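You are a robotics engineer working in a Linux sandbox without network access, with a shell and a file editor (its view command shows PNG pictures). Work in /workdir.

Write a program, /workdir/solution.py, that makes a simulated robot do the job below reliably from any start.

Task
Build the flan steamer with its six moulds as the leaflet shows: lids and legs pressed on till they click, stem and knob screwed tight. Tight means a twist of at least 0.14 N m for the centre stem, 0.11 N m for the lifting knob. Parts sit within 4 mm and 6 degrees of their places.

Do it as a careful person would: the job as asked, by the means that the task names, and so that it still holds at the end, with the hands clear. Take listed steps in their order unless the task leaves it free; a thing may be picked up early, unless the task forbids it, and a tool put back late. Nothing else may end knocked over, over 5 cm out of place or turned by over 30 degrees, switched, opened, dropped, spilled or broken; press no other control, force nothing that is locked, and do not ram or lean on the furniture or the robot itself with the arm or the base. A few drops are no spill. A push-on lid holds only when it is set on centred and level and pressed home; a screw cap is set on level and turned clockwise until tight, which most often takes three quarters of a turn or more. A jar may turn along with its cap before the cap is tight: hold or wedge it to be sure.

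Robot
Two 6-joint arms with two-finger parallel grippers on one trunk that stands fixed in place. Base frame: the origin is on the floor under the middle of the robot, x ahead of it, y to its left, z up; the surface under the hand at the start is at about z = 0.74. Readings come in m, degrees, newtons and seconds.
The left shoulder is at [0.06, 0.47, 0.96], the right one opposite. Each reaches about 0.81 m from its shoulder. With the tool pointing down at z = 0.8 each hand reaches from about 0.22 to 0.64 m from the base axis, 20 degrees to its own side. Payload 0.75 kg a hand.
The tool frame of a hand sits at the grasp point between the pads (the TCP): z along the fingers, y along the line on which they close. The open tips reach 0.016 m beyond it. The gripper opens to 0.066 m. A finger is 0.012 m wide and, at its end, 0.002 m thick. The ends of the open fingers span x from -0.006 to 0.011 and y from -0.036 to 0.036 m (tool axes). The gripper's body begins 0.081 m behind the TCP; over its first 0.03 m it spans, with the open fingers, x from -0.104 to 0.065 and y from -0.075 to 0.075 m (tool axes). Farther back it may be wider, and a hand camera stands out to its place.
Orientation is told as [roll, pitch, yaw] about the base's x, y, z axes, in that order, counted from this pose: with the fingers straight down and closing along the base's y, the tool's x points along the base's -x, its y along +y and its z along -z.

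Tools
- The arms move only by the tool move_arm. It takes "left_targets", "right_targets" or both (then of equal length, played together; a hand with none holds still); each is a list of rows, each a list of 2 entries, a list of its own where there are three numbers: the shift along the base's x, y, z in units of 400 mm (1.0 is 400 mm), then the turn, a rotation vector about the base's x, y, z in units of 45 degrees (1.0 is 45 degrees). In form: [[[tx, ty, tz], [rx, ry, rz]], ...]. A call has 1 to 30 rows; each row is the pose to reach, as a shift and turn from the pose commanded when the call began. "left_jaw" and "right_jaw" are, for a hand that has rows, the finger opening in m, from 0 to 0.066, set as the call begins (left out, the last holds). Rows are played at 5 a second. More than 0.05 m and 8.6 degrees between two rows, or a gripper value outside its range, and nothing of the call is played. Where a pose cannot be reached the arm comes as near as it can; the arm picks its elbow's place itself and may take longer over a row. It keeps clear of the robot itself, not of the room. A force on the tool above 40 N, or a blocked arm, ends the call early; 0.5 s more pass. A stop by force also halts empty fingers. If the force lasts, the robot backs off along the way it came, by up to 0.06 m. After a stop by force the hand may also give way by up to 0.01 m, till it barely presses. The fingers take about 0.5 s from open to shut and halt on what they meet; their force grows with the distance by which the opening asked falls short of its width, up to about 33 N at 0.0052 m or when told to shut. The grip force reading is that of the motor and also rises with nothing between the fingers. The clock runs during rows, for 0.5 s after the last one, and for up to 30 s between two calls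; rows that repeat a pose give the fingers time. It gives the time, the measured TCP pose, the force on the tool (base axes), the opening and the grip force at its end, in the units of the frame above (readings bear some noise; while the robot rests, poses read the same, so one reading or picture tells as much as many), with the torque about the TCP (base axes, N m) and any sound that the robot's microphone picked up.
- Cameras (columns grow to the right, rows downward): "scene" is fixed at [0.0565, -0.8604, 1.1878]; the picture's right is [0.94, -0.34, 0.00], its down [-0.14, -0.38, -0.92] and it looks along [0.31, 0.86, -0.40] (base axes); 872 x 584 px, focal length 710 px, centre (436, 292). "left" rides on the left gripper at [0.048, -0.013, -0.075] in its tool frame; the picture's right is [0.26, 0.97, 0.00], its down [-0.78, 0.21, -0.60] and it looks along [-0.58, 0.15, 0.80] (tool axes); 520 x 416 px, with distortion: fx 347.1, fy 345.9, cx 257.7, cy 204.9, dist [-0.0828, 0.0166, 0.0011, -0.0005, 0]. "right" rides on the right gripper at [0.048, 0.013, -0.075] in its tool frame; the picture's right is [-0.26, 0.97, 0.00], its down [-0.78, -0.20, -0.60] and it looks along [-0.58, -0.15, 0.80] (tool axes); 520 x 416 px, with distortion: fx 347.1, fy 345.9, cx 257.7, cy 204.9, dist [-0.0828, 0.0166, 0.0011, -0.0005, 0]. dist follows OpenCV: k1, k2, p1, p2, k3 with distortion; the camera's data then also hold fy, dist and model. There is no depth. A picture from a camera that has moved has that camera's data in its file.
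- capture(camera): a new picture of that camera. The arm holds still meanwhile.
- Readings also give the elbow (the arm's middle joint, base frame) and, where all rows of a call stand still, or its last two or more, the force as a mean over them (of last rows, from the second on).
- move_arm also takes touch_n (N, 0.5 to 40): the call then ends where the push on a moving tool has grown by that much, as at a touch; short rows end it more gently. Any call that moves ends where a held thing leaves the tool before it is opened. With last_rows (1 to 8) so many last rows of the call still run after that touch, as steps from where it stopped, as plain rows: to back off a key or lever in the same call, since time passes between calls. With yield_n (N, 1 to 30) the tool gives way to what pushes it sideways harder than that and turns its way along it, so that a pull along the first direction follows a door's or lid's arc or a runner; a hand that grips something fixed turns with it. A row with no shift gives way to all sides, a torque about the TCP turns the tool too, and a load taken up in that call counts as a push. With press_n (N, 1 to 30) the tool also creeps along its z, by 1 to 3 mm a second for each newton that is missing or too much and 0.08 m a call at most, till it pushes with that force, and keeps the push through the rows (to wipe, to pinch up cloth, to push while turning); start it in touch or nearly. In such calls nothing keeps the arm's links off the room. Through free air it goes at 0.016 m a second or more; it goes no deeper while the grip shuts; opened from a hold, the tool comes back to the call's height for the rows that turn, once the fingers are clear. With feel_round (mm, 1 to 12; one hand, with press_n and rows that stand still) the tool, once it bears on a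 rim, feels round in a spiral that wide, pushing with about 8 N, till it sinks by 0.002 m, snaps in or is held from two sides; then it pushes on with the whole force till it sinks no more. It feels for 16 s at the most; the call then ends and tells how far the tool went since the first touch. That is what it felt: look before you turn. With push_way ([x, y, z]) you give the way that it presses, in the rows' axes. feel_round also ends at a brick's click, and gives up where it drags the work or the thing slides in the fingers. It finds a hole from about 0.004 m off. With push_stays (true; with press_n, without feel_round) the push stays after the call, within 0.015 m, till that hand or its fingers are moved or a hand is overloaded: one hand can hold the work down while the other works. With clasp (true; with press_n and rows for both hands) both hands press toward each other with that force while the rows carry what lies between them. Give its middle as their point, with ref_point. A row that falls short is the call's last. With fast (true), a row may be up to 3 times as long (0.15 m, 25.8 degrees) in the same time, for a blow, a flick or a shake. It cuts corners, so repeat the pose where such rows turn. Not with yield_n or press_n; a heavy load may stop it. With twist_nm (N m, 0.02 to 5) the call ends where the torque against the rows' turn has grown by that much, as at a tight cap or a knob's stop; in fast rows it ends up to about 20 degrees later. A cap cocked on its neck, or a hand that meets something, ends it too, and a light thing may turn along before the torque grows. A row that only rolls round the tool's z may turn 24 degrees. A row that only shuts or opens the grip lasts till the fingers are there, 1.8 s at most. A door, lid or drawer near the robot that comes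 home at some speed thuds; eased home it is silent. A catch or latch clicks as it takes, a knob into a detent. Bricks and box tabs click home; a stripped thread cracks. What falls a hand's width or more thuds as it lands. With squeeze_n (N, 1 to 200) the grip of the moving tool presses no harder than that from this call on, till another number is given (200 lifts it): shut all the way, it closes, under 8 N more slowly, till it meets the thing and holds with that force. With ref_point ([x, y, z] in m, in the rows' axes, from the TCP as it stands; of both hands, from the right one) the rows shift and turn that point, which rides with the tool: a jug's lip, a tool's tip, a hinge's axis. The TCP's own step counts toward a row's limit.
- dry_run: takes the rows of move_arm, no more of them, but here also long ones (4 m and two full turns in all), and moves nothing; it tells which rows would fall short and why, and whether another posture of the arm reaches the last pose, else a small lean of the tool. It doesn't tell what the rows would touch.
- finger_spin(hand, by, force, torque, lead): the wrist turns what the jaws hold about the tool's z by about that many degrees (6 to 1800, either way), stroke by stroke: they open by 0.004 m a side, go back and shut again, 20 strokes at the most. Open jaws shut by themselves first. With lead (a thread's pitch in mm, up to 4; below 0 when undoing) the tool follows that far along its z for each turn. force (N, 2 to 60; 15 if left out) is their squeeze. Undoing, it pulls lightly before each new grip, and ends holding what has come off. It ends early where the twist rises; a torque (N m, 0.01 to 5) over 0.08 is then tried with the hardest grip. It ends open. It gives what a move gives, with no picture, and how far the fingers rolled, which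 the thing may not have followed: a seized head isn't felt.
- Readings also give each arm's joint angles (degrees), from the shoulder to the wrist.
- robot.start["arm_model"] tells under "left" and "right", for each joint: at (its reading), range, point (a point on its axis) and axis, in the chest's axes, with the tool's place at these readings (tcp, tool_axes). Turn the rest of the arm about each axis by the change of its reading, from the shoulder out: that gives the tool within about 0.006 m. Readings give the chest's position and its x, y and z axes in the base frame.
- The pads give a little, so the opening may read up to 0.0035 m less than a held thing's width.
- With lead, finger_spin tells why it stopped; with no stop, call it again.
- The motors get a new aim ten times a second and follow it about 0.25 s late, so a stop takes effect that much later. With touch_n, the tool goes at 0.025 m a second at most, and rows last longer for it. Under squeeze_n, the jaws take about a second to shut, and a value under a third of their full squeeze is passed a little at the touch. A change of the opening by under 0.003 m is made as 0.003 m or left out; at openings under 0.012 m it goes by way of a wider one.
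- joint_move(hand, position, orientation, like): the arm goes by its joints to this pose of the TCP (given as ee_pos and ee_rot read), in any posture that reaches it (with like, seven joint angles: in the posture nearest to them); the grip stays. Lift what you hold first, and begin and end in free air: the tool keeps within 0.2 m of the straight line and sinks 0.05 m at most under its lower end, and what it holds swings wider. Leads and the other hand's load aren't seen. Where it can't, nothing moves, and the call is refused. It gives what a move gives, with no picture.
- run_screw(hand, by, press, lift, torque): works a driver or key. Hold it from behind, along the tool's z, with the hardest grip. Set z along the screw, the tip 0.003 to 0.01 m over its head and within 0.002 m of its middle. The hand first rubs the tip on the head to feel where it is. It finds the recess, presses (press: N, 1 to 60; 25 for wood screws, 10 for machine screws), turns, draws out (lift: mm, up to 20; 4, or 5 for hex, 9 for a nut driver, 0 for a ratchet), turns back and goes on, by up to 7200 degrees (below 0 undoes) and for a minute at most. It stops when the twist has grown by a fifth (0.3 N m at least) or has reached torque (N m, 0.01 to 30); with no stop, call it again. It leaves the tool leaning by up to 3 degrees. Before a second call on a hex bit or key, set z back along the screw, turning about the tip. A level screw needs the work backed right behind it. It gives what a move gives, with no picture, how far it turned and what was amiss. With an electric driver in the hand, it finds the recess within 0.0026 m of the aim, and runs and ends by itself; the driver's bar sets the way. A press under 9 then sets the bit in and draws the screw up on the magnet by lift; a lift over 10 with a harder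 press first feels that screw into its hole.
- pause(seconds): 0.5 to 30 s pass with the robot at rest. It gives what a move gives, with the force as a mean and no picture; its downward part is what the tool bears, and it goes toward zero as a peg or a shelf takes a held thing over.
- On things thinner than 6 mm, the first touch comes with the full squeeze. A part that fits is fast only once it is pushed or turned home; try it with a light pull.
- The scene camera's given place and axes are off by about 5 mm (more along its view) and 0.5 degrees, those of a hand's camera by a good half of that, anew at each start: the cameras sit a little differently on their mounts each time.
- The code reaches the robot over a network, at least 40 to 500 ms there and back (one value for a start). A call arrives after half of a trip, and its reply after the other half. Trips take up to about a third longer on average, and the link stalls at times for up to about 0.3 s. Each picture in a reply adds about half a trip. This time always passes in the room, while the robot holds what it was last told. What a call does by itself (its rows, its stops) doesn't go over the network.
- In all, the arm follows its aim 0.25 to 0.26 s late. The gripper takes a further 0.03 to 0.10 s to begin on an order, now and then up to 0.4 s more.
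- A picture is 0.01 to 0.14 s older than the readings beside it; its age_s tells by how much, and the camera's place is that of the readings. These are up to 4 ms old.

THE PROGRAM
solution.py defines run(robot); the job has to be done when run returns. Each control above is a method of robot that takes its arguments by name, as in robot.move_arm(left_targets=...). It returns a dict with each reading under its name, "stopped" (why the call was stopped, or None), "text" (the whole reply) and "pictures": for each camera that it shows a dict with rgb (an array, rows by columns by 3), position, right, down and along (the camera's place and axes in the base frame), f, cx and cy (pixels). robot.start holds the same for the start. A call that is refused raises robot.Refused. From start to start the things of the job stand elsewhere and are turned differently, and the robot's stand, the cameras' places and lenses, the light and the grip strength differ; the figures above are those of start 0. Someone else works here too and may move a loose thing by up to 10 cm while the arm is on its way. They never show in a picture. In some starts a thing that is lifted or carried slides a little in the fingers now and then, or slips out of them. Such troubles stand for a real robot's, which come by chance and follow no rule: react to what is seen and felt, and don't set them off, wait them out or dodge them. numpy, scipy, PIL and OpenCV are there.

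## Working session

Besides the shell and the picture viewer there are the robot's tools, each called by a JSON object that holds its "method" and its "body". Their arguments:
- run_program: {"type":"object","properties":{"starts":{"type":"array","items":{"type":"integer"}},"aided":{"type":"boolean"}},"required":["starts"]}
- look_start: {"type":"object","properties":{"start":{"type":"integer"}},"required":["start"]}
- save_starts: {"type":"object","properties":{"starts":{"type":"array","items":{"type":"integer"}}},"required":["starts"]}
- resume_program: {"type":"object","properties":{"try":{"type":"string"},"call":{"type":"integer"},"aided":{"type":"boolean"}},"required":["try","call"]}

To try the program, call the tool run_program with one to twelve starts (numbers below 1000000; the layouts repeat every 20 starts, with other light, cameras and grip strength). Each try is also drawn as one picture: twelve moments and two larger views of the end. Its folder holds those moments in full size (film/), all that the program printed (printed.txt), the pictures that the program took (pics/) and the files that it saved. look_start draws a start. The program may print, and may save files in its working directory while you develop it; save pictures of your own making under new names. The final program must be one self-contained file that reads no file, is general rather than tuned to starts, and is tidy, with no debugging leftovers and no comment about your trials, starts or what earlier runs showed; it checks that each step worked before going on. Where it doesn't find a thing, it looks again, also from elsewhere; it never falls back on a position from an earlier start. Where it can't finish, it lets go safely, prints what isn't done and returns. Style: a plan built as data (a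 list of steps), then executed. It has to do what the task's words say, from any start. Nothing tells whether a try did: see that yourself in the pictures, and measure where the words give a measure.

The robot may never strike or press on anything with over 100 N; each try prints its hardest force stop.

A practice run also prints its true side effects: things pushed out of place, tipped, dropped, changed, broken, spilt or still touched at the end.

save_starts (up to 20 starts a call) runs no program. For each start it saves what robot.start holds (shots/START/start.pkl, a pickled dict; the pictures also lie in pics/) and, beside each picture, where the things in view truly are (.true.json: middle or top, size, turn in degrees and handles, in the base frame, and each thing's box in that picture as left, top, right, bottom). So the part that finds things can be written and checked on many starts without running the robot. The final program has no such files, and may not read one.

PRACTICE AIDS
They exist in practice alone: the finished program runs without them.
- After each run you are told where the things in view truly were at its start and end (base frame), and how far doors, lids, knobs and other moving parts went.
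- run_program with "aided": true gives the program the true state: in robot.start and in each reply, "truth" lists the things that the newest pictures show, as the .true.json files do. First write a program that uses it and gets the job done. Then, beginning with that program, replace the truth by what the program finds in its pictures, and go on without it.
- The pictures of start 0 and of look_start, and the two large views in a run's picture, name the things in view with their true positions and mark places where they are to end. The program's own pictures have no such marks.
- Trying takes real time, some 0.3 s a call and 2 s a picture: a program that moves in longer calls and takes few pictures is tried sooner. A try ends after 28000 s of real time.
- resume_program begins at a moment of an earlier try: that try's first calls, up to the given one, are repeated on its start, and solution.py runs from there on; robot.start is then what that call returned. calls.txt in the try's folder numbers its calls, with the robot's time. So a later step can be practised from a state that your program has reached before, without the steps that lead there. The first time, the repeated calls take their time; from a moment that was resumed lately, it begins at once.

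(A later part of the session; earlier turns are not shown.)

```bash
cd /workdir; sed -n 1,290p src/70_job.py
```

```text
# ---------------------------------------------------------------- the work

# Poses of the left hand, mirrored for the right, that look over the table from above everything on it:
# x, y, z, yaw and lean.
SURVEY = [(0.30, 0.15, 0.98, 30, 0), (0.42, 0.22, 0.97, 75, 0), (0.40, 0.10, 0.96, 0, 0), (0.36, 0.12, 0.98, -70, 0),
          (0.28, 0.25, 1.0, 0, -10), (0.47, 0.36, 1.0, 0, 0), (0.46, 0.32, 1.0, -125, 0), (0.28, 0.45, 1.0, 0, -10)]
REST = SURVEY[-1]
SEEN = 0.55  # share of a part's outline that must lie on edges of the picture
NUDGES = MM * np.array([(0, 0, 0), (0, 0, 0), (1.8, 0, 0), (-1.8, 0, 0), (0, 1.5, 0), (0, -1.5, 0)])
WRIST_FRICTION = 0.06
ATTEMPTS = 12


def stirring(pose, top, bottom, radius):
    """Poses that lower the fingertips from top to bottom over a pose while the wrist swings them in circles."""
    steps = np.arange(26) if radius else np.array([0, 3, 22, 25])
    heights = np.interp(steps, (0, 3, 22, 25), (top + 1.5, top - 1.2, top - 2.7, bottom)) * MM
    swings = np.interp(steps, (0, 2, 6, 10, 18, 22), (0, 0.5, 0.5, 1, 1, 0)) * radius * MM / HAND
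    wrist = frame(apply(pose, (0, 0, -HAND)))
    return [wrist @ frame(height * UP, rot_exp(swing * rot_z(step * 45 * DEG)[:, 0])) @ inverse(wrist) @ pose
            for step, height, swing in zip(steps, heights, swings)]


def hand_pose(arm, x, y, z, yaw, lean):
    return frame((x, -SIDE[arm.hand] * y, z), tool_axes(SIDE[arm.hand] * yaw * DEG, lean * DEG))


class Slot:
    """A place for a part, on another part or on the table."""

    def __init__(self, carrier, local):
        self.carrier, self.local = carrier, local

    def pose(self):
        return self.carrier.pose() @ self.local if self.carrier else self.local

    def place(self):
        return self.pose()[:3, 3]


class Builder:
    def __init__(self, robot):
        self.belief = Belief()
        self.arms = [Arm(robot, self.belief, hand) for hand in ("right", "left")]
        self.room = Room(self.belief)
        self.in_work = self.slot = None
        self.attempt = 0

    # -------- moving about

    def nearer_arm(self, point):
        return min(self.arms, key=lambda arm: arm.distance(point))

    def use(self, arm):
        """Lets this arm work, with the other one out of the way."""
        if arm is not self.arm:
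            self.travel(hand_pose(self.arm, *REST))
            self.arm = arm

    def travel(self, goal, opening=None):
        """Takes the hand to a pose, and sets its opening where that is safe."""
        arm = self.arm
        if opening is not None and opening < arm.width - 3 * MM:
            arm.set_jaw(opening, 1)
        arm.follow(Planner(self.room, arm, arm.load).route(goal, arm.width), rest=2)
        if opening is not None and opening > arm.width + 3 * MM:
            arm.set_jaw(opening, 1)

    def rise(self, by):
        arm = self.arm
        arm.go(Planner(self.room, arm).within_reach(shifted(arm.pose(), by * UP)), 0.01, free=False)

    # -------- seeing

    def sight(self, view, parts, sigmas, about=None, need=SEEN, tries=16):
        """Fits parts to a view, allowing that the first, which carries the others, has moved by sigmas.
        Gives the share of their outline that matched, or None if they are not in view."""
        known = self.belief.snapshot()
        parts[0].loosen(sigmas, about)
        share = fit(view, parts, self.room.parts, need, tries)
        if share is None or share < need:
            self.belief.restore(known)
        return share

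    def sight_steamer(self, view, without=None):
        """Follows the steamer, which slides on the table when it is touched."""
        parts = [part for part in self.room.steamer() if part is not without]
        for across, turn, tries in ((2, 1.5, 16), (7, 7, 80), (20, 25, 300)):
            share = self.sight(view, parts, spread(across, 0.3, 0.05, turn), tries=tries)
            if share is None or share >= SEEN:
                return share is not None
        return False

    def find_steamer(self):
        """Looks from high up for the steamer, which someone may have moved."""
        arm, base, parts = self.arm, self.room.base, self.room.steamer()
        was = base.relative()
        self.rise(0.08)
        for pose in Planner(self.room, arm).viewpoints(base.place() + 0.05 * UP, 0.34)[:3]:
            self.travel(pose)
            view = arm.look()
            for shift in [np.zeros(3)] + [rot_z(turn) @ (0.07, 0, 0) for turn in TURNS[::3]]:
                base.put(None, shifted(was, shift), np.zeros(6))
                if (self.sight(view, parts, spread(20, 1.5, 0.2, 25), need=0.65, tries=200) or 0) >= 0.65:
                    return
            base.put(None, was, spread(1, 1, 0.1, 1))
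        raise Trouble("the steamer was not found")

    def sight_load(self, view):
        """Follows the held part, which may have slid between the pads or been twisted in them."""
        part, pads = self.arm.load, self.arm.pose() @ frame((PAD_MIDDLE, 0, 8 * MM))
        known = self.belief.snapshot()
        best = self.sight(view, [part], spread(0.1, 0.1, 0.1, 0.05), need=0.5) or 0
        for sigmas, about, least in (((3 * MM, 0.3 * MM, 4 * MM, 0.3 * DEG, 6 * DEG, 0), pads, 0.5),
                                     (doubt(part.kind, 2.5, 4, 4, 8), None, 0.63)):
            if best < 0.57:
                fitted, need = self.belief.snapshot(), max(least, best + 0.12)
                self.belief.restore(known)
                if (share := self.sight(view, [part], sigmas, about, need, 150) or 0) >= need:
                    best = share
                else:
                    self.belief.restore(fitted)

    def sight_loose(self, view, target):
        """Checks that a part and its neighbours are where they were."""
        for part in sorted(self.room.parts, key=lambda part: norm(part.place() - target.place())):
            tops = apply(part.pose(), part.shape.discs[:, :3])
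            rim = (tops[:, None] + part.shape.discs[:, None, 3:] * np.vstack([np.eye(3)[:2], -np.eye(3)[:2]])).reshape(-1, 3)
            neighbour = (not part.rides_on(self.room.base) and norm(part.place() - target.place()) < 0.16
                         and view.shows(rim).mean() > 0.8)
            if part is target or neighbour:
                share = self.sight(view, [part], doubt(part.kind, 3, 0.3, 0.05, 4), need=0.5, tries=24)
                if (share or 0) < 0.5 if part is target else share is not None and share < 0.33:
                    self.room.forget(part)
                    raise Trouble(f"a {part.kind} is not where it was")

    @contextlib.contextmanager
    def looking_back(self):
        """Work on earlier views sets the arms' readings back; this restores the present ones."""
        try:
            yield self.room
        finally:
            for arm in self.arms:
                arm.tool.read(arm.reading)

    def search(self, kind, spots):
        """Looks closely at one spot after the other, from several sides, till a lost part of the kind is found."""
        missing = len(self.room.lost)
        for spot in spots:
            spot = np.array([*spot[:2], TRAY_Z + 0.015])
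            self.use(self.nearer_arm(spot))
            views = []
            for pose in Planner(self.room, self.arm).viewpoints(spot, 0.26)[:3]:
                self.travel(pose, OPEN)
                views.append(self.arm.look())
                with self.looking_back() as room:
                    room.locate(kind, views, around(spot, 0.15))
                if len(self.room.lost) < missing:
                    return

    def table_spots(self, first):
        """Spots that together cover the table, nearest to a point first."""
        table = MAP[self.room.in_table > 0]
        low, high = table.min(0), table.max(0)
        return sorted((np.array([x, y, TRAY_Z]) for x in np.linspace(low[0] + 0.07, high[0], 3)
                       for y in np.linspace(low[1], high[1], 6)), key=lambda spot: norm(spot - first))

    def survey(self, step):
        """Looks over the table with both hands and finds everything on it."""
        views, higher = [], 0.012 * (self.attempt % 4) * UP
        for arm in self.arms:
            arm.take_aim()
            for yaw in (0, 30, -30):
                arm.go(hand_pose(arm, *REST[:3], yaw, REST[4]), 0.04, rest=2)
                if arm.find_camera():
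                    break
        for arm in self.arms:
            for place in SURVEY:
                arm.go(shifted(hand_pose(arm, *place), higher), 0.04, rest=2)
                views.append(arm.look())
        with self.looking_back() as room:
            if room.base in room.lost:
                room.read_table(views)
                room.calibrate(views)
            room.read_table(views)
            hints = {kind: room.locate(kind, views, room.in_table > -0.2) for kind in COUNTS}
        for part in list(room.lost):
            self.search(part.kind, hints[part.kind])
        room.pins = [part.place() for part in room.loose("leg") + room.loose("stem")]

    # -------- handling a part

    def close_on(self, hold):
        self.arm.set_jaw(0)
        if abs(self.arm.width - hold.width * MM) > 3.5 * MM:
            raise Trouble("the fingers did not close on the part")

    def take(self, part, grip):
        arm, hold = self.arm, HOLDS[part.kind]
        self.in_work = part
        self.travel(shifted(part.pose() @ grip, HOVER * UP), hold.opening * MM)
        self.sight_loose(arm.look(), part)
        arm.go(part.pose() @ grip, 0.012, rest=2)
        if (self.sight(arm.look(), [part], doubt(part.kind, 0.7, 0.2, 0.05, 1), need=0.45) or 0) < 0.3:
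            raise Trouble(f"a {part.kind} is not between the fingers")
        arm.settle(part.pose() @ grip, np.zeros(3), 1.0 * MM)
        self.close_on(hold)
        held = inverse(arm.pose()) @ part.pose()
        held[1, 3] -= apply(held, hold.height * MM * UP)[1]
        part.put(arm.tool, held, doubt(part.kind, 0.6, 0.5, 0.4, 1))
        arm.load = part
        self.slide_nearer(part)
        self.rise(0.025)

    def slide_nearer(self, part):
        """Slides a gripped part toward the arm, as far as there is room, while it is too heavy to lift out there."""
        arm, room = self.arm, self.room
        free = room.free_for(part, 5 * MM) & (room.in_table > 0.03)
        level = shifted(arm.pose(), -8 * MM * UP)
        while arm.burden(arm.tool.q, part)[1] > HEAVY and (allowed := free & around(part.place(), 0.025)).any():
            step = (room.best_spot(allowed, arm.distance(MAP))[:3, 3] - part.place()) * (1, 1, 0)
            if arm.distance(part.place() + step) > arm.distance(part.place()) - 6 * MM:
                break
            level = shifted(level, step)
            arm.go(level, 2.5 * MM, free=False)

    def let_go(self, carrier, local, sigmas):
        arm, part = self.arm, self.arm.load
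        arm.bear_down(0)
        arm.load = None
        arm.set_jaw(HOLDS[part.kind].opening * MM)
        part.put(carrier, local, sigmas)

    def turn_for(self, place):
        return Planner(self.room, self.arm, self.arm.load, lenient=True).best_turn(place)

    def set_down(self, spot):
        """Puts the held part on a free spot."""
        arm, part, turn = self.arm, self.arm.load, self.turn_for(spot)
        self.travel(shifted(spot @ turn @ inverse(part.relative()), 0.025 * UP))
        self.sight_load(arm.look())
        arm.go(shifted(spot @ turn @ inverse(part.relative()), -3 * MM * UP), 0.005, rest=2, free=False)
        self.let_go(None, frame((*part.place()[:2], spot[2, 3]), (spot @ turn)[:3, :3]), doubt(part.kind, 1, 0.3, 0.1, 1))
        self.rise(0.035)
        self.sight_loose(arm.look(), part)

    def handy_spot(self, arm, part):
        """A free spot for a part, well within an arm's reach."""
        room, radius = self.room, part.shape.radius
        allowed = room.free_for(part, 0.025) & (room.in_table > radius) & ~around(room.base.place(), 0.13 + radius)
        return room.best_spot(allowed, np.abs(arm.distance(MAP) - 0.42) + 0.2 * norm(MAP - part.place())
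                              - 2 * np.minimum(room.gaps(part) - radius, 0.06))

    def choices(self, kind):
        """Loose parts of a kind with an arm to take them, best first: the nearer arm, then the part last handled,
        then the side that has more of them, then the nearest."""
        if not self.room.loose(kind):
            self.search(kind, self.table_spots(self.room.last_seen.get(kind, self.room.base.place())))
        parts = self.room.loose(kind)
        if not parts:
            raise DeadEnd(f"no {kind} was found")
        nearer = {part: self.nearer_arm(part.place()) for part in parts}

        def rank(choice):
            part, arm = choice
            return (arm is not nearer[part], part is not self.in_work, -list(nearer.values()).count(arm),
                    arm.distance(part.place()))

        return sorted(itertools.product(parts, self.arms), key=rank)

    def next_move(self, kind, slots):
        """An arm, a part, a grip, and the slot that the grip suits; failing that, a handier spot for the part."""
        for lenient in (False, True):
            for part, arm in self.choices(kind):
                planner = Planner(self.room, arm, part, lenient)
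                shared = any(self.nearer_arm(other.place()) is not arm for other in self.room.loose(kind))
                places = sorted(slots, key=lambda slot: arm.distance(slot.place()), reverse=not shared)
                with contextlib.suppress(Trouble):
                    spot = self.handy_spot(arm, part)
                    places += [Slot(None, spot)] * bool(norm(spot[:3, 3] - part.place()) > 0.03 and kind != "stem")
                for place in places:
                    if (grip := planner.best_grip(part, place.pose())) is not None:
                        return arm, part, grip, place
        raise Trouble(f"there is no way to take a {kind} to its place")

    def fetch(self, kind, slots):
        """Takes up a part of the kind with a grip that suits one of the slots, which it gives."""
```

```bash
cd /workdir; sed -n 290,550p src/70_job.py
```

```text
        """Takes up a part of the kind with a grip that suits one of the slots, which it gives."""
        for _ in range(2 + COUNTS[kind]):
            arm, part, grip, place = self.next_move(kind, slots)
            self.use(arm)
            self.take(part, grip)
            if place in slots:
                return place
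            self.set_down(place.pose())
        raise Trouble(f"no {kind} can be taken to its place")

    def insert(self, slot):
        """Brings the held part into its place, by sight, and feels and sees that it went in."""
        arm, part = self.arm, self.arm.load
        hold, planner = HOLDS[part.kind], Planner(self.room, arm, part, lenient=True)

        def goal(height, nudge=np.zeros(3)):
            pose = shifted(slot.pose(), height * MM * UP) @ inverse(part.relative())
            return shifted(pose, rot_z(bearing(pose[:3, 0])) @ nudge)

        def look():
            view = arm.look()
            self.sight_load(view)
            return self.sight_steamer(view)

        def is_below(height):
            off = (part.place() - slot.place()) / MM
            return off[2] + tilt(part.pose()) * part.shape.radius / MM < height and norm(off[:2]) < 3.5

        self.travel(planner.within_reach(goal(hold.entries[0] + 22)))
        seen = look()
        for entry in hold.entries:
            depth = max(entry - 6, hold.rest - 1.5)
            inside = (entry + max(depth, hold.rest)) / 2
            for nudge in NUDGES:
                if planner.strain(goal(entry + 4)) == np.inf:
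                    raise Trouble(f"the {part.kind} has turned too far in the fingers")
                arm.go(goal(entry + 4), 0.008, free=False)
                if not look() and not seen:
                    self.find_steamer()
                    raise Trouble("the steamer was not where it had been")
                arm.settle(goal(entry + 3, nudge), part.relative()[:3, 3], 0.7 * MM, entry == hold.entries[0])
                arm.follow(stirring(goal(0, nudge), entry, depth, hold.stir), rest=2, free=False)
                look()
                if arm.clicks or is_below(inside):
                    break
            else:
                raise Trouble(f"the {part.kind} does not go in")
        if depth > hold.rest:
            arm.go(goal(hold.rest - 1.5), 0.003, rest=2, free=False)

    def press(self, most):
        """Pushes down harder and harder till there is a click, and keeps the hand from drifting aside."""
        arm, start, pull = self.arm, self.arm.reading, np.zeros(3)
        for force in range(6, 48, 3):
            drift = (arm.reading - start)[:3, 3]
            pull = pull - 0.4 * drift * (1, 1, 0)
            if arm.clicks or arm.push > most or drift[2] < -10 * MM or not arm.bear_down(force, 2, shifted(start, pull)):
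                break
        arm.bear_down(0, 4)

    def press_pin(self, leg):
        """Pushes a leg with the fingertips on its shoulder, as it would slide through a grip on its side."""
        arm, hold = self.arm, HOLDS["pin"]
        axes = inverse(leg.pose())[:3, :3] @ arm.pose()[:3, :3]
        turn = bearing(axes[:, 1]) - np.pi / 2
        grip = grip_pose(hold, turn, np.arcsin(axes[:, 2] @ rot_z(turn)[:, 0]))
        arm.go(leg.pose() @ grip, 0.008)
        self.sight_steamer(arm.look())
        arm.settle(leg.pose() @ grip, np.zeros(3), 0.8 * MM)
        self.close_on(hold)
        self.press(hold.press)
        arm.set_jaw(hold.opening * MM)
        if not arm.clicks:
            raise Trouble("the leg did not click")

    def check_seated(self, part, local):
        """Looks whether a part that was let go sits in its place."""
        view = self.arm.look()
        self.sight_steamer(view, part)
        for sigmas in (np.zeros(6), doubt(part.kind, 4, 4, 6, 4)):
            if (self.sight(view, [part], sigmas, need=0.5, tries=60) or 0) >= 0.5:
                off = inverse(local) @ part.relative()
                if norm(off[:2, 3]) < 2.5 * MM and abs(off[2, 3]) < 2.5 * MM and tilt(off) < 4 * DEG:
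                    return
                break
        raise Trouble(f"the {part.kind} does not sit in its place")

    # -------- the kinds of step

    def set_up(self, step):
        """Stands the base where both arms can work on it."""
        room = self.room
        right, left = (arm.distance(MAP) for arm in self.arms)
        allowed = ((room.in_table > 0.05) & (room.in_tray < -0.087) & (room.gaps(room.base) > 0.09)
                   & (MAP[..., 0] > STAND_EDGE[0] + 0.135))
        spot = room.best_spot(allowed, np.maximum(right + 0.03, left) + 3 * np.maximum(np.minimum(left, right) - 0.55, 0))
        if not self.arm.load:
            self.fetch("base", [Slot(None, spot)])
        self.set_down(spot)
        self.in_work = None

    def open_slots(self, step):
        steamer = self.room.steamer()
        slots = [Slot(carrier, frame(np.multiply(place, MM))) for carrier in steamer if carrier.kind == step.carrier
                 for place in step.places]
        return [slot for slot in slots
                if not any(part.kind == step.kind and norm(part.place() - slot.place()) < 0.012 for part in steamer)]

    def put_on(self, step):
        """Fills the step's places; a part that is to click is pressed home."""
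        hold = HOLDS[step.kind]
        while slots := self.open_slots(step):
            if not self.arm.load:
                self.slot = self.fetch(step.kind, slots)
            arm, part = self.arm, self.arm.load
            slot = Slot(self.slot.carrier, self.slot.local @ self.turn_for(self.slot.pose()))
            arm.clicks = 0
            try:
                self.insert(slot)
                if step.click:
                    self.press(hold.press)
            except Trouble:
                if not (step.click and arm.clicks):
                    raise
            if step.click and not arm.clicks and part.kind != "leg":
                raise Trouble(f"the {part.kind} did not click")
            local = slot.local if step.click else shifted(slot.local, hold.rest * MM * UP)
            self.let_go(slot.carrier, local, doubt(part.kind, 0.6, 0.7, 0.4, 1))
            if step.click and not arm.clicks:
                self.press_pin(part)
            self.rise(0.035)
            if not step.click:
                self.check_seated(part, local)
            self.in_work = None

    def creep(self, need):
        """Turns on in small steps; tells whether the twist rose well over what is needed."""
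        arm, twists_felt = self.arm, [0, 0]
        arm.bear_down(9)
        while arm.tool.q[5] < 167 * DEG and len(twists_felt) < 48 and max(twists_felt) < 2 * need:
            arm.roll(2 * DEG, 2 * DEG, 2)
            twists_felt.append(arm.twist - WRIST_FRICTION)
        return max(twists_felt) >= 2 * need or len(twists_felt) >= 48 and sorted(twists_felt)[-3] > 1.4 * need

    def tighten(self, step):
        """Screws a part down, stroke by stroke, bearing on it so that the steamer does not turn along."""
        part, hold = next(part for part in self.room.steamer() if part.kind == step.kind), HOLDS[step.kind]

        def upright(arm):
            """The grip from straight above that leaves the wrist the longest stroke."""
            stand = frame(part.place(), rot_z(bearing(part.pose()[:, 0])))
            poses = [stand @ grip_pose(hold, turn, 0, 0) for turn in TURNS[::3]]
            return min(poses, key=lambda pose: abs(arm.tool.reading_for(pose)[5] + 140 * DEG))

        self.use(max(self.arms, key=lambda arm: min(arm.tool.reading_for(upright(arm))[2], 40 * DEG)))
        arm = self.arm
        self.travel(Planner(self.room, arm).within_reach(shifted(upright(arm), 0.04 * UP)), hold.opening * MM)
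        for stroke in range(12):
            view = arm.look()
            self.sight_steamer(view, part)
            self.sight(view, [part], doubt(part.kind, 0.4, 0.7, 0.3, 6), need=0.5)
            arm.roll(arm.tool.reading_for(upright(arm))[5] - arm.tool.q[5] + 1e-6, 20 * DEG)
            arm.settle(upright(arm), np.zeros(3), 0.7 * MM)
            self.close_on(hold)
            arm.bear_down(9)
            start = arm.tool.q[5]
            tight = not arm.roll(160 * DEG - start, 11 * DEG, twist_nm=0.1) and self.creep(step.twist)
            if tight and part.relative()[2, 3] > (step.places[0][2] + 0.75 * hold.rest) * MM:
                print(f"The {part.kind} jams above its place and is turned back.")
                arm.roll(-160 * DEG - arm.tool.q[5], 11 * DEG)
                tight = False
            part.local = part.local @ frame(rotation=rot_z(start - arm.tool.q[5]))
            part.put(part.parent, part.relative(), doubt(part.kind, 0.4, 0.8, 0.3, 3))
            arm.bear_down(0)
            arm.set_jaw(hold.opening * MM)
            if tight:
                self.rise(0.04)
                return
        raise Trouble(f"the {part.kind} does not get tight")

    # -------- when something goes wrong

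    def recover(self):
        """Frees the hand, so that the part in work is taken anew, and finds what has just been lost."""
        arm, part = self.arm, self.in_work
        if arm.has_dropped():
            self.room.forget(part)
            arm.load = None
        elif part and isinstance(part.parent, Part):
            part.put(None, part.pose(), doubt(part.kind, 2, 1, 1, 2))
        if not arm.load:
            arm.set_jaw(arm.width + 0.016)
        self.rise(0.03)
        if arm.load and part.kind != "base" and (part.kind != "stem" or self.attempt % 2):
            self.set_down(self.handy_spot(arm, part))
        for part in list(self.room.lost):
            if part.kind in self.room.last_seen and not arm.load:
                self.search(part.kind, [self.room.last_seen[part.kind]])

    def carry_out(self, step):
        for self.attempt in range(ATTEMPTS):
            try:
                return getattr(self, step.action)(step)
            except Trouble as trouble:
                print(f"{step.action} {step.kind}: {trouble}")
            for _ in range(2):
                with contextlib.suppress(Trouble):
                    self.recover()
                    break
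        raise DeadEnd(f"{ATTEMPTS} attempts failed")

    def stand_back(self):
        """Sets down whatever is held and takes the hand clear."""
        with contextlib.suppress(Trouble):
            if self.arm.load:
                self.set_down(self.handy_spot(self.arm, self.arm.load))
        with contextlib.suppress(Trouble):
            self.travel(hand_pose(self.arm, *REST))


# ---------------------------------------------------------------- the job, as the leaflet shows it

class Step(NamedTuple):
    action: str  # the method of Builder that does it
    kind: str
    carrier: str = None  # the kind of part that it goes on
    places: list = ()  # its places on each such part, in mm
    click: bool = False
    twist: float = 0.0  # in N m


PLAN = [
    Step("survey", "parts"),
    Step("set_up", "base"),
    Step("put_on", "mould", "base", [seat + 13.6 * UP for seat in SEATS]),
    Step("put_on", "lid", "mould", [36 * UP], click=True),
    Step("put_on", "leg", "base", [peg + 13 * UP for peg in PEGS], click=True),
    Step("put_on", "shelf", "base", [81 * UP]),
    Step("put_on", "stem", "base", [14.4 * UP]),
    Step("tighten", "stem", "base", [14.4 * UP], twist=0.14),
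    Step("put_on", "mould", "shelf", [seat + 3.6 * UP for seat in SEATS]),
    Step("put_on", "lid", "mould", [36 * UP], click=True),
    Step("put_on", "knob", "stem", [147 * UP]),
    Step("tighten", "knob", "stem", [147 * UP], twist=0.11),
]


def run(robot):
    builder, to_do = Builder(robot), list(PLAN)
    try:
        while to_do:
            builder.carry_out(to_do[0])
            to_do.pop(0)
        print("The steamer is built.")
    except DeadEnd as reason:
        print(f"Stopped: {reason}. Not done:", ", ".join(f"{step.action} {step.kind}" for step in to_do))
    finally:
        builder.stand_back()
```

```bash
cd /workdir; cat src/60_planning.py; cat src/90_dev.py
```

```text
# ---------------------------------------------------------------- grips and ways

class Hold(NamedTuple):
    """How a kind of part is held and put in its place. Lengths are in mm."""
    height: float  # middle of the pads' contact on the part's axis
    depth: float  # how far the fingertips reach past it
    lowest: float  # the fingertips stay above this height of the part
    width: float  # opening when it is held
    opening: float  # opening to take it and to let it go
    entries: tuple = (0,)  # heights over its place at which it must find its way in
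    rest: float = 0  # height over its place at which it lies before it is pressed or screwed
    stir: float = 1  # radius of the circles in which it feels for its way in
    grip_turns: int = 24  # turns in which it can be taken
    place_turns: int = 24  # turns in which it fits its place
    easy_lean: float = 15  # lean of the hand, in degrees, that does it little harm
    press: float = 37  # the most that it is pushed with to make it click, in N as read
    weight: float = 0.06  # as the joints feel it, in kg


HOLDS = {
    "base": Hold(21, 5.5, 15.5, 5, 22, place_turns=3, easy_lean=25, weight=0.6),
    "mould": Hold(38, 12, 10, 51, 66, (6.5,), stir=0, easy_lean=30, weight=0.12),
    "lid": Hold(16.5, 4.5, 12, 16, 34, (6,), 1.5, stir=2.5, weight=0.02),
    "leg": Hold(60, 10, 40, 12.5, 28, (9,), 1.3, press=18),
    "pin": Hold(74.5, 3.5, 69, 4.5, 28),
    "shelf": Hold(16, 8, 7.5, 21.6, 36, (9,), place_turns=3, weight=0.6),
    "stem": Hold(124, 12, 100, 22.8, 40, (90.5, 12.5), 3.4, easy_lean=10, weight=0.13),
    "knob": Hold(19, 7, 9, 38.5, 54, (11,), 6, stir=2.5, grip_turns=8),
}
TURNS = np.arange(24) * 15 * DEG
LEANS = DEG * np.array(sorted({sign * a for a in (0, 4, 8, 12, 16, 20, 25, 30, 36, 42, 48, 54, 60) for sign in (1, -1)},
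                              key=abs))
STAND_EDGE = (0.165, 0.845)  # x and z of the upper front edge of the robot's own stand
HOVER = 0.045
LEAST_BEND = 33 * DEG


def grip_pose(hold, turn, lean, off_axis=PAD_MIDDLE):
    """The tool's pose in the frame of the part that it holds."""
    axes = tool_axes(turn, lean)
    height = max(hold.height, hold.lowest + hold.depth * np.cos(lean) + 6 * abs(np.sin(lean)))
    return frame(height * MM * UP - axes @ (off_axis, 0, TIP - hold.depth * MM), axes)


def hand_points(opening):
    """Points on the fingers, the gripper's body and the camera, in the tool frame."""
    points = [(48 + x, y, -62) for x in (-12, 12) for y in (-25, -10, 10, 25)]
    for z in (17, 11, 4, -4, -14, -24, -35, -47, -60, -72):
        back, front, thick = (np.interp(-z, (-17, 16, 35, 60), sizes)
                              for sizes in ((-2.5, -13, -20, -22), (10, 16, 23, 26), (3, 15, 32, 42)))
        points += [(x, side * (opening / MM / 2 + y), z) for x in np.linspace(back, front, 3)
                   for y in np.linspace(0, thick, 3) for side in (1, -1)]
    points += [(x, y, z) for i, x in enumerate(np.linspace(-104, 65, 12)) for j, y in enumerate(np.linspace(-75, 75, 11))
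               for z in ((-81, -111, -160) if i in (0, 11) or j in (0, 10) else (-81,))]
    return MM * np.array(points)


def part_points(part):
    """Points on a held part, in the tool frame."""
    ring = np.array([rot_z(a)[:, 0] for a in TURNS[::3]])
    discs = part.shape.discs
    return apply(part.relative(), (discs[:, None, :3] + discs[:, None, 3:] * ring).reshape(-1, 3))


def column_gap(points, columns, most):
    """The least distance from the points to the columns, up to most."""
    reach = columns[:, 3:] + most
    columns = columns[(columns[:, :3] + reach > points.min(0)).all(1) & (columns[:, :2] - reach < points.max(0)[:2]).all(1)]
    points = points[points[:, 2] < columns[:, 2].max(initial=0) + most]
    beside = np.hypot(points[:, :1] - columns[:, 0], points[:, 1:2] - columns[:, 1]) - columns[:, 3]
    above = points[:, 2:] - columns[:, 2]
    return np.where((beside > 0) & (above > 0), np.hypot(beside, above), np.maximum(beside, above)).min(initial=most)


class Planner:
    """Judges poses and ways of one arm, as the room is now, leaving one part out of account.
    A lenient one accepts a straighter arm and narrower gaps."""

    def __init__(self, room, arm, without=None, lenient=False):
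        self.arm = arm
        self.least_bend, self.least_gap = (LEAST_BEND - 9 * DEG, 0.5 * MM) if lenient else (LEAST_BEND, 3 * MM)
        self.leaflet, self.leaflet_half = inverse(room.leaflet[0]), room.leaflet[1] + 0.01
        rims = MAP[::3, ::3][np.abs(room.in_tray[::3, ::3]) < 3.5 * MM]
        self.columns = np.vstack([room.columns(without), np.c_[rims[:, :2], np.tile((0.752, 0.004), (len(rims), 1))],
                                  (*arm.shoulder[:2], 1.0, 0.08)])

    def clearance(self, pose, points, most=0.03):
        _, _, joints = forward(self.arm.shoulder, joints_for(self.arm.shoulder, pose))
        forearm = np.linspace(joints[2], joints[3], 8)[3:] - 0.045 * UP
        points = np.vstack([apply(pose, points), forearm])
        ahead, aside, up = apply(self.leaflet, points).T
        to_leaflet = np.max([0.42 * up - 0.91 * ahead, np.abs(aside) - self.leaflet_half, up - 0.28], 0).min()
        to_stand = (points[:, ::2] - STAND_EDGE).max(1).min()
        return min(column_gap(points, self.columns, most), to_leaflet, to_stand, points[:, 2].min() - TRAY_Z + 5 * MM)

    def strain(self, pose):
        """How awkward a pose is for the arm; infinite if it cannot work there."""
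        q = self.arm.tool.reading_for(pose) / DEG
        if not (self.least_bend / DEG < q[2] < 155 and abs(q[3]) < 75 and 10 < q[4] < 118 and abs(q[5]) < 160):
            return np.inf
        return 0.15 * (q[5] / 90) ** 2 + 0.3 * (q[3] / 45) ** 2 + (max(0, 45 - q[2]) / 14) ** 2

    def cost(self, pose, points, rise):
        """Strain at the pose and above it, plus a cost for coming near to things."""
        strain = max(self.strain(pose), self.strain(shifted(pose, rise * UP)))
        gap = self.clearance(pose, points, 0.014) if strain < np.inf else 0
        return strain + 3 * (1 - gap / 0.014) ** 2 if gap > self.least_gap else np.inf

    def place_costs(self, kind, place, grip):
        """The cost of putting a part on its place in each of TURNS."""
        hold = HOLDS[kind]
        points, rise = hand_points(hold.opening * MM), (hold.entries[0] + 12) * MM
        return np.array([self.cost(place @ frame(rotation=rot_z(turn)) @ grip, points, rise) for turn in TURNS])

    def best_grip(self, part, place):
        """The best grip that takes the part to its place, or None."""
        hold, pose = HOLDS[part.kind], part.pose()
        points, best = hand_points(hold.opening * MM), (np.inf, None)
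        for lean in LEANS:
            least = (lean / DEG / hold.easy_lean) ** 2 * (1 if lean > 0 else 1.5)
            if least > best[0]:
                continue
            there = self.place_costs(part.kind, place, grip_pose(hold, 0, lean))
            there = least + np.tile(there.reshape(hold.place_turns, -1).min(0), hold.place_turns)
            for k in range(0, 24, 24 // hold.grip_turns):
                grip = grip_pose(hold, TURNS[k], lean)
                if there[k] < best[0]:
                    best = min(best, (there[k] + self.cost(pose @ grip, points, HOVER), grip), key=lambda entry: entry[0])
        return best[1]

    def best_turn(self, place):
        """The turn on its place that suits the held part best."""
        part = self.arm.load
        every = 24 // HOLDS[part.kind].place_turns
        costs = self.place_costs(part.kind, place, inverse(part.relative()))[::every]
        if costs.min() == np.inf:
            raise Trouble(f"the {part.kind} cannot be put there as it is held")
        return frame(rotation=rot_z(TURNS[::every][costs.argmin()]))

    def within_reach(self, pose):
        """The pose with the fingers swung outward as far as the arm needs to get there."""
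        axis = -rot_z(bearing(pose[:3, 3] - self.arm.shoulder))[:, 1]
        for lean in np.arange(0, 60, 2) * DEG:
            leaned = frame(pose[:3, 3], rot_exp(axis * lean) @ pose[:3, :3])
            if self.arm.tool.reading_for(leaned)[2] > LEAST_BEND - 2 * DEG:
                return leaned
        raise Trouble("a place is out of reach")

    def route(self, goal, opening):
        """Poses up from here, across as low as is safe, and down to the goal."""
        arm, here = self.arm, self.arm.pose()
        points = np.vstack([hand_points(opening)] + ([part_points(arm.load)] if arm.load else []))
        for level in np.arange(0.80, 1.03, 0.0125):
            ends = [self.within_reach(shifted(pose, max(0, level - apply(pose, points)[:, 2].min()) * UP))
                    for pose in (here, goal)]
            a, b = (joints_for(arm.shoulder, end) for end in ends)
            rows = 2 + int(max(np.abs(b - a).max() / (7 * DEG), norm((ends[1] - ends[0])[:3, 3]) / 0.03))
            across = [forward(arm.shoulder, q)[0] for q in np.linspace(a, b, rows)]
            if all(self.clearance(pose, points) > 0.018 for pose in across):
                return line(here, ends[0], 0.03) + across + line(ends[1], goal, 0.025)
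        raise Trouble("there is no free way")

    def viewpoints(self, point, distance):
        """Free poses from which the hand's camera sees a point, from different sides, best first."""
        arm, points, found = self.arm, hand_points(OPEN), []
        camera = arm.camera.local
        for turn, lean in itertools.product(TURNS, (-15 * DEG, 0, 20 * DEG)):
            axes = tool_axes(turn, lean)
            pose = frame(point - axes @ (camera[:3, 3] + distance * camera[:3, 2]), axes)
            if self.strain(pose) < np.inf and pose[2, 3] > 0.83 and self.clearance(pose, points) > 0.02:
                found.append((self.strain(pose) + lean, turn, pose))
        chosen = []
        for _, turn, pose in sorted(found, key=lambda entry: entry[0]):
            if all(abs(wrap(turn - other)) > 55 * DEG for other, _ in chosen):
                chosen.append((turn, pose))
        return [pose for _, pose in chosen]
# ---------------------------------------------------------------- DEV ONLY
import pickle, time, traceback, os, functools
np.set_printoptions(precision=1,suppress=True,linewidth=190)
class Recorder:
    def __init__(s, robot):
        s.robot=robot; s.start=robot.start; s.Refused=robot.Refused; s.log=[]; s.n=0; s.t=0; s.truth=None; s.first=0
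    def __getattr__(s, name):
        def call(**kw):
            r=getattr(s.robot,name)(**kw); s.n+=1; s.t=r.get('t',s.t)
            q=dict(r); q['pictures']={c:{**p,'rgb':cv2.imencode('.webp',np.asarray(p['rgb']),[cv2.IMWRITE_WEBP_QUALITY,90])[1]} for c,p in r.get('pictures',{}).items()}
            s.log.append((name,dict(kw),q))
            extra=[l for l in r['text'].split('\n') if not l.startswith(('t:','left_','right_','chest','taken')) and "joints allow" not in l and not l.startswith("stops so far")]
            if extra or r['stopped']: print('  #%d'%s.n,name,'STOP' if r['stopped'] else '',r['stopped'] or '',' | '.join(extra)[:200])
            return r
        return call
    def save(s):
        pickle.dump(({**s.start,'pictures':{}},s.log,s.first),open('rec.pkl','wb'))
def draw(view,parts,others=None,k=1,crop=None,flip=True):
    im=cv2.resize(np.ascontiguousarray(view.rgb[...,::-1]),None,fx=k,fy=k,interpolation=cv2.INTER_CUBIC);U=[]
    for c in cv2.findContours((view.clear<.5).astype(np.uint8),cv2.RETR_LIST,cv2.CHAIN_APPROX_SIMPLE)[0]: cv2.polylines(im,[(c*k).astype(np.int32)],True,(0,0,160))
    for p in parts:
        o=outline(view,p,parts if others is None else others,3.0)
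        if len(o[0])==0: continue
        uv=(view.project(apply(p.pose(),o[0]))+.5)*k-.5;U.append(uv)
        for u in uv.round().astype(int):
            if 0<=u[0]<im.shape[1] and 0<=u[1]<im.shape[0]: im[u[1]:u[1]+1+(k>2),u[0]:u[0]+1+(k>2)]=(0,255,0)
    if crop and U:
        U=np.vstack(U);c=(U.min(0)+U.max(0))/2
        im=cv2.getRectSubPix(im,crop,(float(round(c[0])),float(round(c[1]))))
    return im[::-1,::-1].copy() if flip else im
class Dev: robot=None; builder=None; step=0; resume=None; saving=True; stop_after=99; limit=4000; maps={}
def _ids():
    d={id(v):('g',k) for k,v in globals().items() if isinstance(v,type) and v.__module__==Arm.__module__}
    d.update({id(v):('s',k) for k,v in SHAPES.items()}); d[id(Dev.robot)]=('r',0)
    r=Dev.builder.room
    if True: d[id(r.in_tray)]=('m',0); d[id(r.in_table)]=('m',1)
    return d
def save_state():
    if not Dev.saving: return
    ids=_ids()
    class P(pickle.Pickler):
        def persistent_id(s,o): return ids.get(id(o))
    r=Dev.builder.room
    if r.in_tray is not None and not os.path.exists('maps.pkl'): pickle.dump((r.in_tray,r.in_table),open('maps.pkl','wb'))
    with open('state%d.pkl'%Dev.robot.n,'wb') as f: P(f).dump((Dev.builder,Dev.step,Dev.robot.n))
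def load_state(path,robot):
    maps=pickle.load(open(os.path.dirname(path)+'/maps.pkl','rb'))
    class U(pickle.Unpickler):
        def persistent_load(s,i): return {'g':lambda:globals()[i[1]],'s':lambda:SHAPES[i[1]],'r':lambda:robot,'m':lambda:maps[i[1]]}[i[0]]()
    Dev.builder,Dev.step,robot.n=U(open(path,'rb')).load(); robot.first=robot.n
    Dev.builder.room.__dict__.setdefault('pins',[])
    return Dev.builder
def say(*a): print('%4d %4.0fs'%(Dev.robot.n,Dev.robot.t),*a,flush=True)
def hook(cls,name,before=None,after=None):
    f=getattr(cls,name)
    @functools.wraps(f)
    def g(*a,**k):
        if before and Dev.robot: before(*a,**k)
        r=f(*a,**k)
        if after and Dev.robot: after(r,*a,**k)
        return r
    setattr(cls,name,g)
def mm(p): return (np.asarray(p)/MM).round(1)
def grip_text(part,grip):
    a=(part.pose()@grip)[:3,:3];yaw=bearing(a[:,1])-np.pi/2
    return 'yaw %.0f lean %.0f'%(wrap(yaw)/DEG,np.arcsin(a[:,2]@rot_z(yaw)[:,0])/DEG)
def _step(b,step):
    Dev.step=[i for i,s in enumerate(PLAN) if s is step][0]; say('=====',step.action,step.kind,'cpu %.0f'%time.process_time())
    if Dev.step>Dev.stop_after: raise Trouble('dev stop')
    if Dev.step: save_state()
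def _look(v,arm):
    v.n=Dev.robot.n
    if Dev.robot.t>Dev.limit: raise KeyboardInterrupt
def _sight(r,b,view,parts,sig,*a,**k):
    say('   sight',parts[0].kind,len(parts),'s%.1f'%(sig[0]/MM),None if r is None else '%.2f'%r,mm(parts[0].relative()[:3,3]))
    if Dev.saving: cv2.imwrite('v%04d.jpg'%view.n,draw(view,[p for p in b.room.parts if p in parts or p is b.arm.load or p.rides_on(b.room.base)],b.room.parts))
def _parts(r,b,*a):
    for k in COUNTS: print('   ',k,*[(p.place()[:2]/MM).round().astype(int) for p in b.room.parts if p.kind==k])
    print('    lost',[p.kind for p in b.room.lost],'leaflet',mm(b.room.leaflet[0][:2,3]),'%.0f %.2f'%(bearing(b.room.leaflet[0][:,0])/DEG,b.room.leaflet[1]))
hook(Builder,'__init__',after=lambda r,b,*a:setattr(Dev,'builder',b))
hook(Builder,'carry_out',_step)
hook(Arm,'look',after=_look)
hook(Builder,'sight',after=_sight)
hook(Builder,'survey',after=_parts)
hook(Builder,'fetch',lambda b,*a:save_state())
hook(Builder,'search',lambda b,kind,spots:say('SEARCH',kind,mm(spots[0]) if len(spots) else None))
hook(Builder,'take',lambda b,part,grip:say('take',part.kind,b.arm.hand,mm(part.place()),grip_text(part,grip)))
hook(Builder,'close_on',after=lambda r,b,h:say('  closed %.1f'%(b.arm.width/MM)))
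hook(Builder,'insert',lambda b,slot:say(' insert',mm(slot.place()),grip_text(b.arm.load,inverse(b.arm.load.relative()))),
     lambda r,b,slot:say('  in',mm(b.arm.load.place()-slot.place()),'tilt %.1f'%(tilt(b.arm.load.pose())/DEG),'push %.1f'%b.arm.push))
hook(Builder,'set_down',lambda b,spot:say(' set_down',mm(spot[:3,3])))
hook(Arm,'settle',after=lambda r,a,pose,point,*k:say('  settled',mm(apply(a.pose(),point)-apply(pose,point)),'q',(a.tool.q/DEG).round().astype(int)))
hook(Arm,'bear_down',after=lambda r,a,force,*k:force and say('   bear %d push %.1f'%(force,a.push),mm(a.pose()[:3,3])))
hook(Arm,'roll',after=lambda r,a,by,*k,**kw:say('   roll %.0f q6 %.0f twist %.2f push %.0f z %.1f'%(by/DEG,a.tool.q[5]/DEG,a.twist,a.push,a.pose()[2,3]/MM)))
hook(Builder,'check_seated',after=lambda r,b,part,local:say('  seated',mm((inverse(local)@part.relative())[:3,3])))
final_run=run
def run(robot):
    Dev.robot=robot=Recorder(robot)
    with open('log.txt','w') as f, contextlib.redirect_stdout(f):
        try:
            if Dev.resume:
                b=load_state(Dev.resume,robot)
                try:
                    for step in PLAN[Dev.step:]: b.carry_out(step)
                    print('The steamer is built.')
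                finally: b.stand_back()
            else: final_run(robot)
        except BaseException: traceback.print_exc(file=f)
        say('END cpu %.0f'%time.process_time())
    L=[l[:90] for l in open('log.txt').read().splitlines() if not l.startswith(' ') and not l[:1].isdigit()]
    print('\n'.join(L if len(L)<8 else L[:4]+['...%d'%len(L)]+L[-3:]))
    if Dev.saving: robot.save()
```

```bash
cd /workdir; ls runs | tail -15; grep -n "=====\|^[a-z]" runs/031_start58/log.txt | tail -30; awk '/===== put_on stem/{f=1} f' runs/031_start58/log.txt | head -120 | cut -c1-150
```

```text
029_start38
029_start39
030_start27
031_start24
031_start26
031_start32
031_start34
031_start36
031_start38
031_start42
031_start43
031_start47
031_start48
031_start57
031_start58
1:   0    0s ===== survey parts cpu 1
10:  38   77s ===== set_up base cpu 142
21:  58  159s ===== put_on mould cpu 151
75: 123  274s ===== put_on lid cpu 159
138: 209  438s ===== put_on leg cpu 167
210: 310  624s ===== put_on shelf cpu 176
228: 338  686s ===== put_on stem cpu 181
293:put_on stem: the stem does not go in
353:put_on stem: the stem does not go in
397:put_on stem: the stem does not go in
431:put_on stem: the stem does not go in
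473:put_on stem: the stem does not go in
507:put_on stem: the stem does not go in
518:put_on stem: a part slipped out
559:put_on stem: the stem does not go in
590: 789 1775s ===== tighten stem cpu 436
645: 865 1929s ===== put_on mould cpu 441
697: 928 2057s ===== put_on lid cpu 455
760:1016 2240s ===== put_on knob cpu 477
783:put_on knob: the knob does not sit in its place
806:1071 2376s ===== tighten knob cpu 508
 338  686s ===== put_on stem cpu 181
 338  686s take stem right [ 531.1 -308.9  743.9] yaw 15 lean 20
 341  694s    sight stem 1 s3.0 0.86 [ 531.2 -308.9  743.8]
 343  697s    sight stem 1 s0.7 0.85 [ 531.3 -309.1  743.8]
 346  702s   settled [ 0.3 -0.   1.3] q [18 23 97  0 43  6]
 347  704s   closed 22.4
 348  705s  insert [404.9  42.  754.4] yaw 15 lean 20
 350  710s    sight stem 1 s0.1 0.17 [ 46.5  -0.2 122.7]
 350  710s    sight stem 1 s3.0 0.11 [ 46.5  -0.2 122.7]
 350  710s    sight stem 1 s2.5 0.22 [ 46.5  -0.2 122.7]
 350  710s    sight base 11 s2.0 0.79 [404.2  41.5 740. ]
 352  720s    sight stem 1 s0.1 0.17 [ 46.5  -0.2 122.7]
 352  720s    sight stem 1 s3.0 0.03 [ 46.5  -0.2 122.7]
 352  720s    sight stem 1 s2.5 0.22 [ 46.5  -0.2 122.7]
 352  720s    sight base 11 s2.0 0.74 [404.1  41.3 740. ]
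 358  736s   settled [3.7 2.6 2.3] q [54 45 38  3 80 -3]
 360  743s    sight stem 1 s0.1 0.12 [ 46.5  -0.2 122.7]
 360  743s    sight stem 1 s3.0 0.20 [ 46.5  -0.2 122.7]
 360  743s    sight stem 1 s2.5 0.19 [ 46.5  -0.2 122.7]
 360  743s    sight base 11 s2.0 0.78 [404.1  41.3 739.9]
 362  752s    sight stem 1 s0.1 0.14 [ 46.5  -0.2 122.7]
 362  752s    sight stem 1 s3.0 0.16 [ 46.5  -0.2 122.7]
 362  752s    sight stem 1 s2.5 0.18 [ 46.5  -0.2 122.7]
 362  752s    sight base 11 s2.0 0.81 [404.   41.5 739.7]
 368  769s   settled [1.2 2.1 2. ] q [54 45 38  3 80 -3]
 370  775s    sight stem 1 s0.1 0.13 [ 46.5  -0.2 122.7]
 370  775s    sight stem 1 s3.0 0.17 [ 46.5  -0.2 122.7]
 370  775s    sight stem 1 s2.5 0.22 [ 46.5  -0.2 122.7]
 370  775s    sight base 11 s2.0 0.78 [403.9  41.2 739.6]
 372  785s    sight stem 1 s0.1 0.09 [ 46.5  -0.2 122.7]
 372  785s    sight stem 1 s3.0 0.25 [ 46.5  -0.2 122.7]
 372  785s    sight stem 1 s2.5 0.23 [ 46.5  -0.2 122.7]
 372  785s    sight base 11 s2.0 0.81 [404.   41.4 739.6]
 378  801s   settled [2.1 1.9 1.8] q [54 44 41  3 78 -3]
 380  807s    sight stem 1 s0.1 0.12 [ 46.5  -0.2 122.7]
 380  807s    sight stem 1 s3.0 0.21 [ 46.5  -0.2 122.7]
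 380  807s    sight stem 1 s2.5 0.21 [ 46.5  -0.2 122.7]
 380  807s    sight base 11 s2.0 0.81 [404.   41.4 739.5]
 382  817s    sight stem 1 s0.1 0.08 [ 46.5  -0.2 122.7]
 382  817s    sight stem 1 s3.0 0.18 [ 46.5  -0.2 122.7]
 382  817s    sight stem 1 s2.5 0.18 [ 46.5  -0.2 122.7]
 382  817s    sight base 11 s2.0 0.83 [404.2  41.3 739.5]
 388  833s   settled [0.2 0.7 2.1] q [54 45 38  3 80 -3]
 390  840s    sight stem 1 s0.1 0.24 [ 46.5  -0.2 122.7]
 390  840s    sight stem 1 s3.0 0.21 [ 46.5  -0.2 122.7]
 390  840s    sight stem 1 s2.5 0.21 [ 46.5  -0.2 122.7]
 390  840s    sight base 11 s2.0 0.78 [404.2  41.4 739.5]
 392  849s    sight stem 1 s0.1 0.21 [ 46.5  -0.2 122.7]
 392  849s    sight stem 1 s3.0 0.24 [ 46.5  -0.2 122.7]
 392  849s    sight stem 1 s2.5 0.22 [ 46.5  -0.2 122.7]
 392  849s    sight base 11 s2.0 0.79 [403.9  41.3 739.5]
 398  865s   settled [1.4 0.5 2. ] q [54 44 40  3 79 -3]
 400  872s    sight stem 1 s0.1 0.17 [ 46.5  -0.2 122.7]
 400  872s    sight stem 1 s3.0 0.28 [ 46.5  -0.2 122.7]
 400  872s    sight stem 1 s2.5 0.20 [ 46.5  -0.2 122.7]
 400  872s    sight base 11 s2.0 0.81 [404.1  41.5 739.3]
 402  881s    sight stem 1 s0.1 0.13 [ 46.5  -0.2 122.7]
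 402  881s    sight stem 1 s3.0 0.30 [ 46.5  -0.2 122.7]
 402  881s    sight stem 1 s2.5 0.28 [ 46.5  -0.2 122.7]
 402  881s    sight base 11 s2.0 0.82 [404.2  41.5 739.4]
 408  897s   settled [1.1 1.2 1.8] q [54 44 39  3 79 -3]
 410  904s    sight stem 1 s0.1 0.19 [ 46.5  -0.2 122.7]
 410  904s    sight stem 1 s3.0 0.21 [ 46.5  -0.2 122.7]
 410  904s    sight stem 1 s2.5 0.22 [ 46.5  -0.2 122.7]
 410  904s    sight base 11 s2.0 0.79 [404.3  41.4 739.3]
put_on stem: the stem does not go in
 411  913s  insert [404.3  41.4 753.7] yaw 59 lean 21
 413  916s    sight stem 1 s0.1 0.22 [ 46.5  -0.2 122.7]
 413  916s    sight stem 1 s3.0 0.32 [ 46.5  -0.2 122.7]
 413  916s    sight stem 1 s2.5 0.20 [ 46.5  -0.2 122.7]
 413  916s    sight base 11 s2.0 0.79 [404.5  41.5 739.4]
 415  926s    sight stem 1 s0.1 0.08 [ 46.5  -0.2 122.7]
 415  926s    sight stem 1 s3.0 0.27 [ 46.5  -0.2 122.7]
 415  926s    sight stem 1 s2.5 0.22 [ 46.5  -0.2 122.7]
 415  926s    sight base 11 s2.0 0.81 [404.4  41.4 739.3]
 421  942s   settled [-0.1  0.7  1.8] q [54 44 40  3 79 -3]
 423  948s    sight stem 1 s0.1 0.19 [ 46.5  -0.2 122.7]
 423  948s    sight stem 1 s3.0 0.31 [ 46.5  -0.2 122.7]
 423  948s    sight stem 1 s2.5 0.20 [ 46.5  -0.2 122.7]
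 423  948s    sight base 11 s2.0 0.79 [404.4  41.7 739.2]
 425  958s    sight stem 1 s0.1 0.19 [ 46.5  -0.2 122.7]
 425  958s    sight stem 1 s3.0 0.36 [ 46.5  -0.2 122.7]
 425  958s    sight stem 1 s2.5 0.25 [ 46.5  -0.2 122.7]
 425  958s    sight base 11 s2.0 0.80 [404.5  41.6 739.2]
 431  975s   settled [-1.   1.   1.6] q [54 44 40  3 79 -3]
 433  981s    sight stem 1 s0.1 0.22 [ 46.5  -0.2 122.7]
 433  981s    sight stem 1 s3.0 0.29 [ 46.5  -0.2 122.7]
 433  981s    sight stem 1 s2.5 0.19 [ 46.5  -0.2 122.7]
 433  981s    sight base 11 s2.0 0.79 [404.4  41.4 739.2]
 435  991s    sight stem 1 s0.1 0.19 [ 46.5  -0.2 122.7]
 435  991s    sight stem 1 s3.0 0.32 [ 46.5  -0.2 122.7]
 435  991s    sight stem 1 s2.5 0.26 [ 46.5  -0.2 122.7]
 435  991s    sight base 11 s2.0 0.82 [404.3  41.3 739.3]
 441 1008s   settled [-1.2 -0.   0.9] q [54 43 42  3 78 -3]
 443 1014s    sight stem 1 s0.1 0.22 [ 46.5  -0.2 122.7]
 443 1014s    sight stem 1 s3.0 0.31 [ 46.5  -0.2 122.7]
 443 1014s    sight stem 1 s2.5 0.27 [ 46.5  -0.2 122.7]
 443 1014s    sight base 11 s2.0 0.83 [404.5  41.5 739.3]
 445 1024s    sight stem 1 s0.1 0.20 [ 46.5  -0.2 122.7]
 445 1024s    sight stem 1 s3.0 0.31 [ 46.5  -0.2 122.7]
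 445 1024s    sight stem 1 s2.5 0.27 [ 46.5  -0.2 122.7]
 445 1024s    sight base 11 s2.0 0.80 [404.4  41.6 739.3]
 448 1036s   settled [-0.1 -0.1  1.2] q [54 45 39  3 79 -3]
 450 1043s    sight stem 1 s0.1 0.21 [ 46.5  -0.2 122.7]
 450 1043s    sight stem 1 s3.0 0.34 [ 46.5  -0.2 122.7]
 450 1043s    sight stem 1 s2.5 0.23 [ 46.5  -0.2 122.7]
 450 1043s    sight base 11 s2.0 0.77 [404.4  41.6 739.2]
 452 1052s    sight stem 1 s0.1 0.18 [ 46.5  -0.2 122.7]
 452 1052s    sight stem 1 s3.0 0.32 [ 46.5  -0.2 122.7]
 452 1052s    sight stem 1 s2.5 0.24 [ 46.5  -0.2 122.7]
 452 1052s    sight base 11 s2.0 0.80 [404.6  41.9 739.2]
 456 1066s   settled [0.1 0.5 1.4] q [54 44 40  3 78 -3]
 458 1072s    sight stem 1 s0.1 0.25 [ 46.5  -0.2 122.7]
 458 1072s    sight stem 1 s3.0 0.29 [ 46.5  -0.2 122.7]
 458 1072s    sight stem 1 s2.5 0.21 [ 46.5  -0.2 122.7]
 458 1072s    sight base 11 s2.0 0.81 [404.7  41.6 739.1]
 460 1081s    sight stem 1 s0.1 0.19 [ 46.5  -0.2 122.7]
 460 1081s    sight stem 1 s3.0 0.29 [ 46.5  -0.2 122.7]
 460 1081s    sight stem 1 s2.5 0.26 [ 46.5  -0.2 122.7]
 460 1081s    sight base 11 s2.0 0.80 [404.8  41.6 739.1]
```

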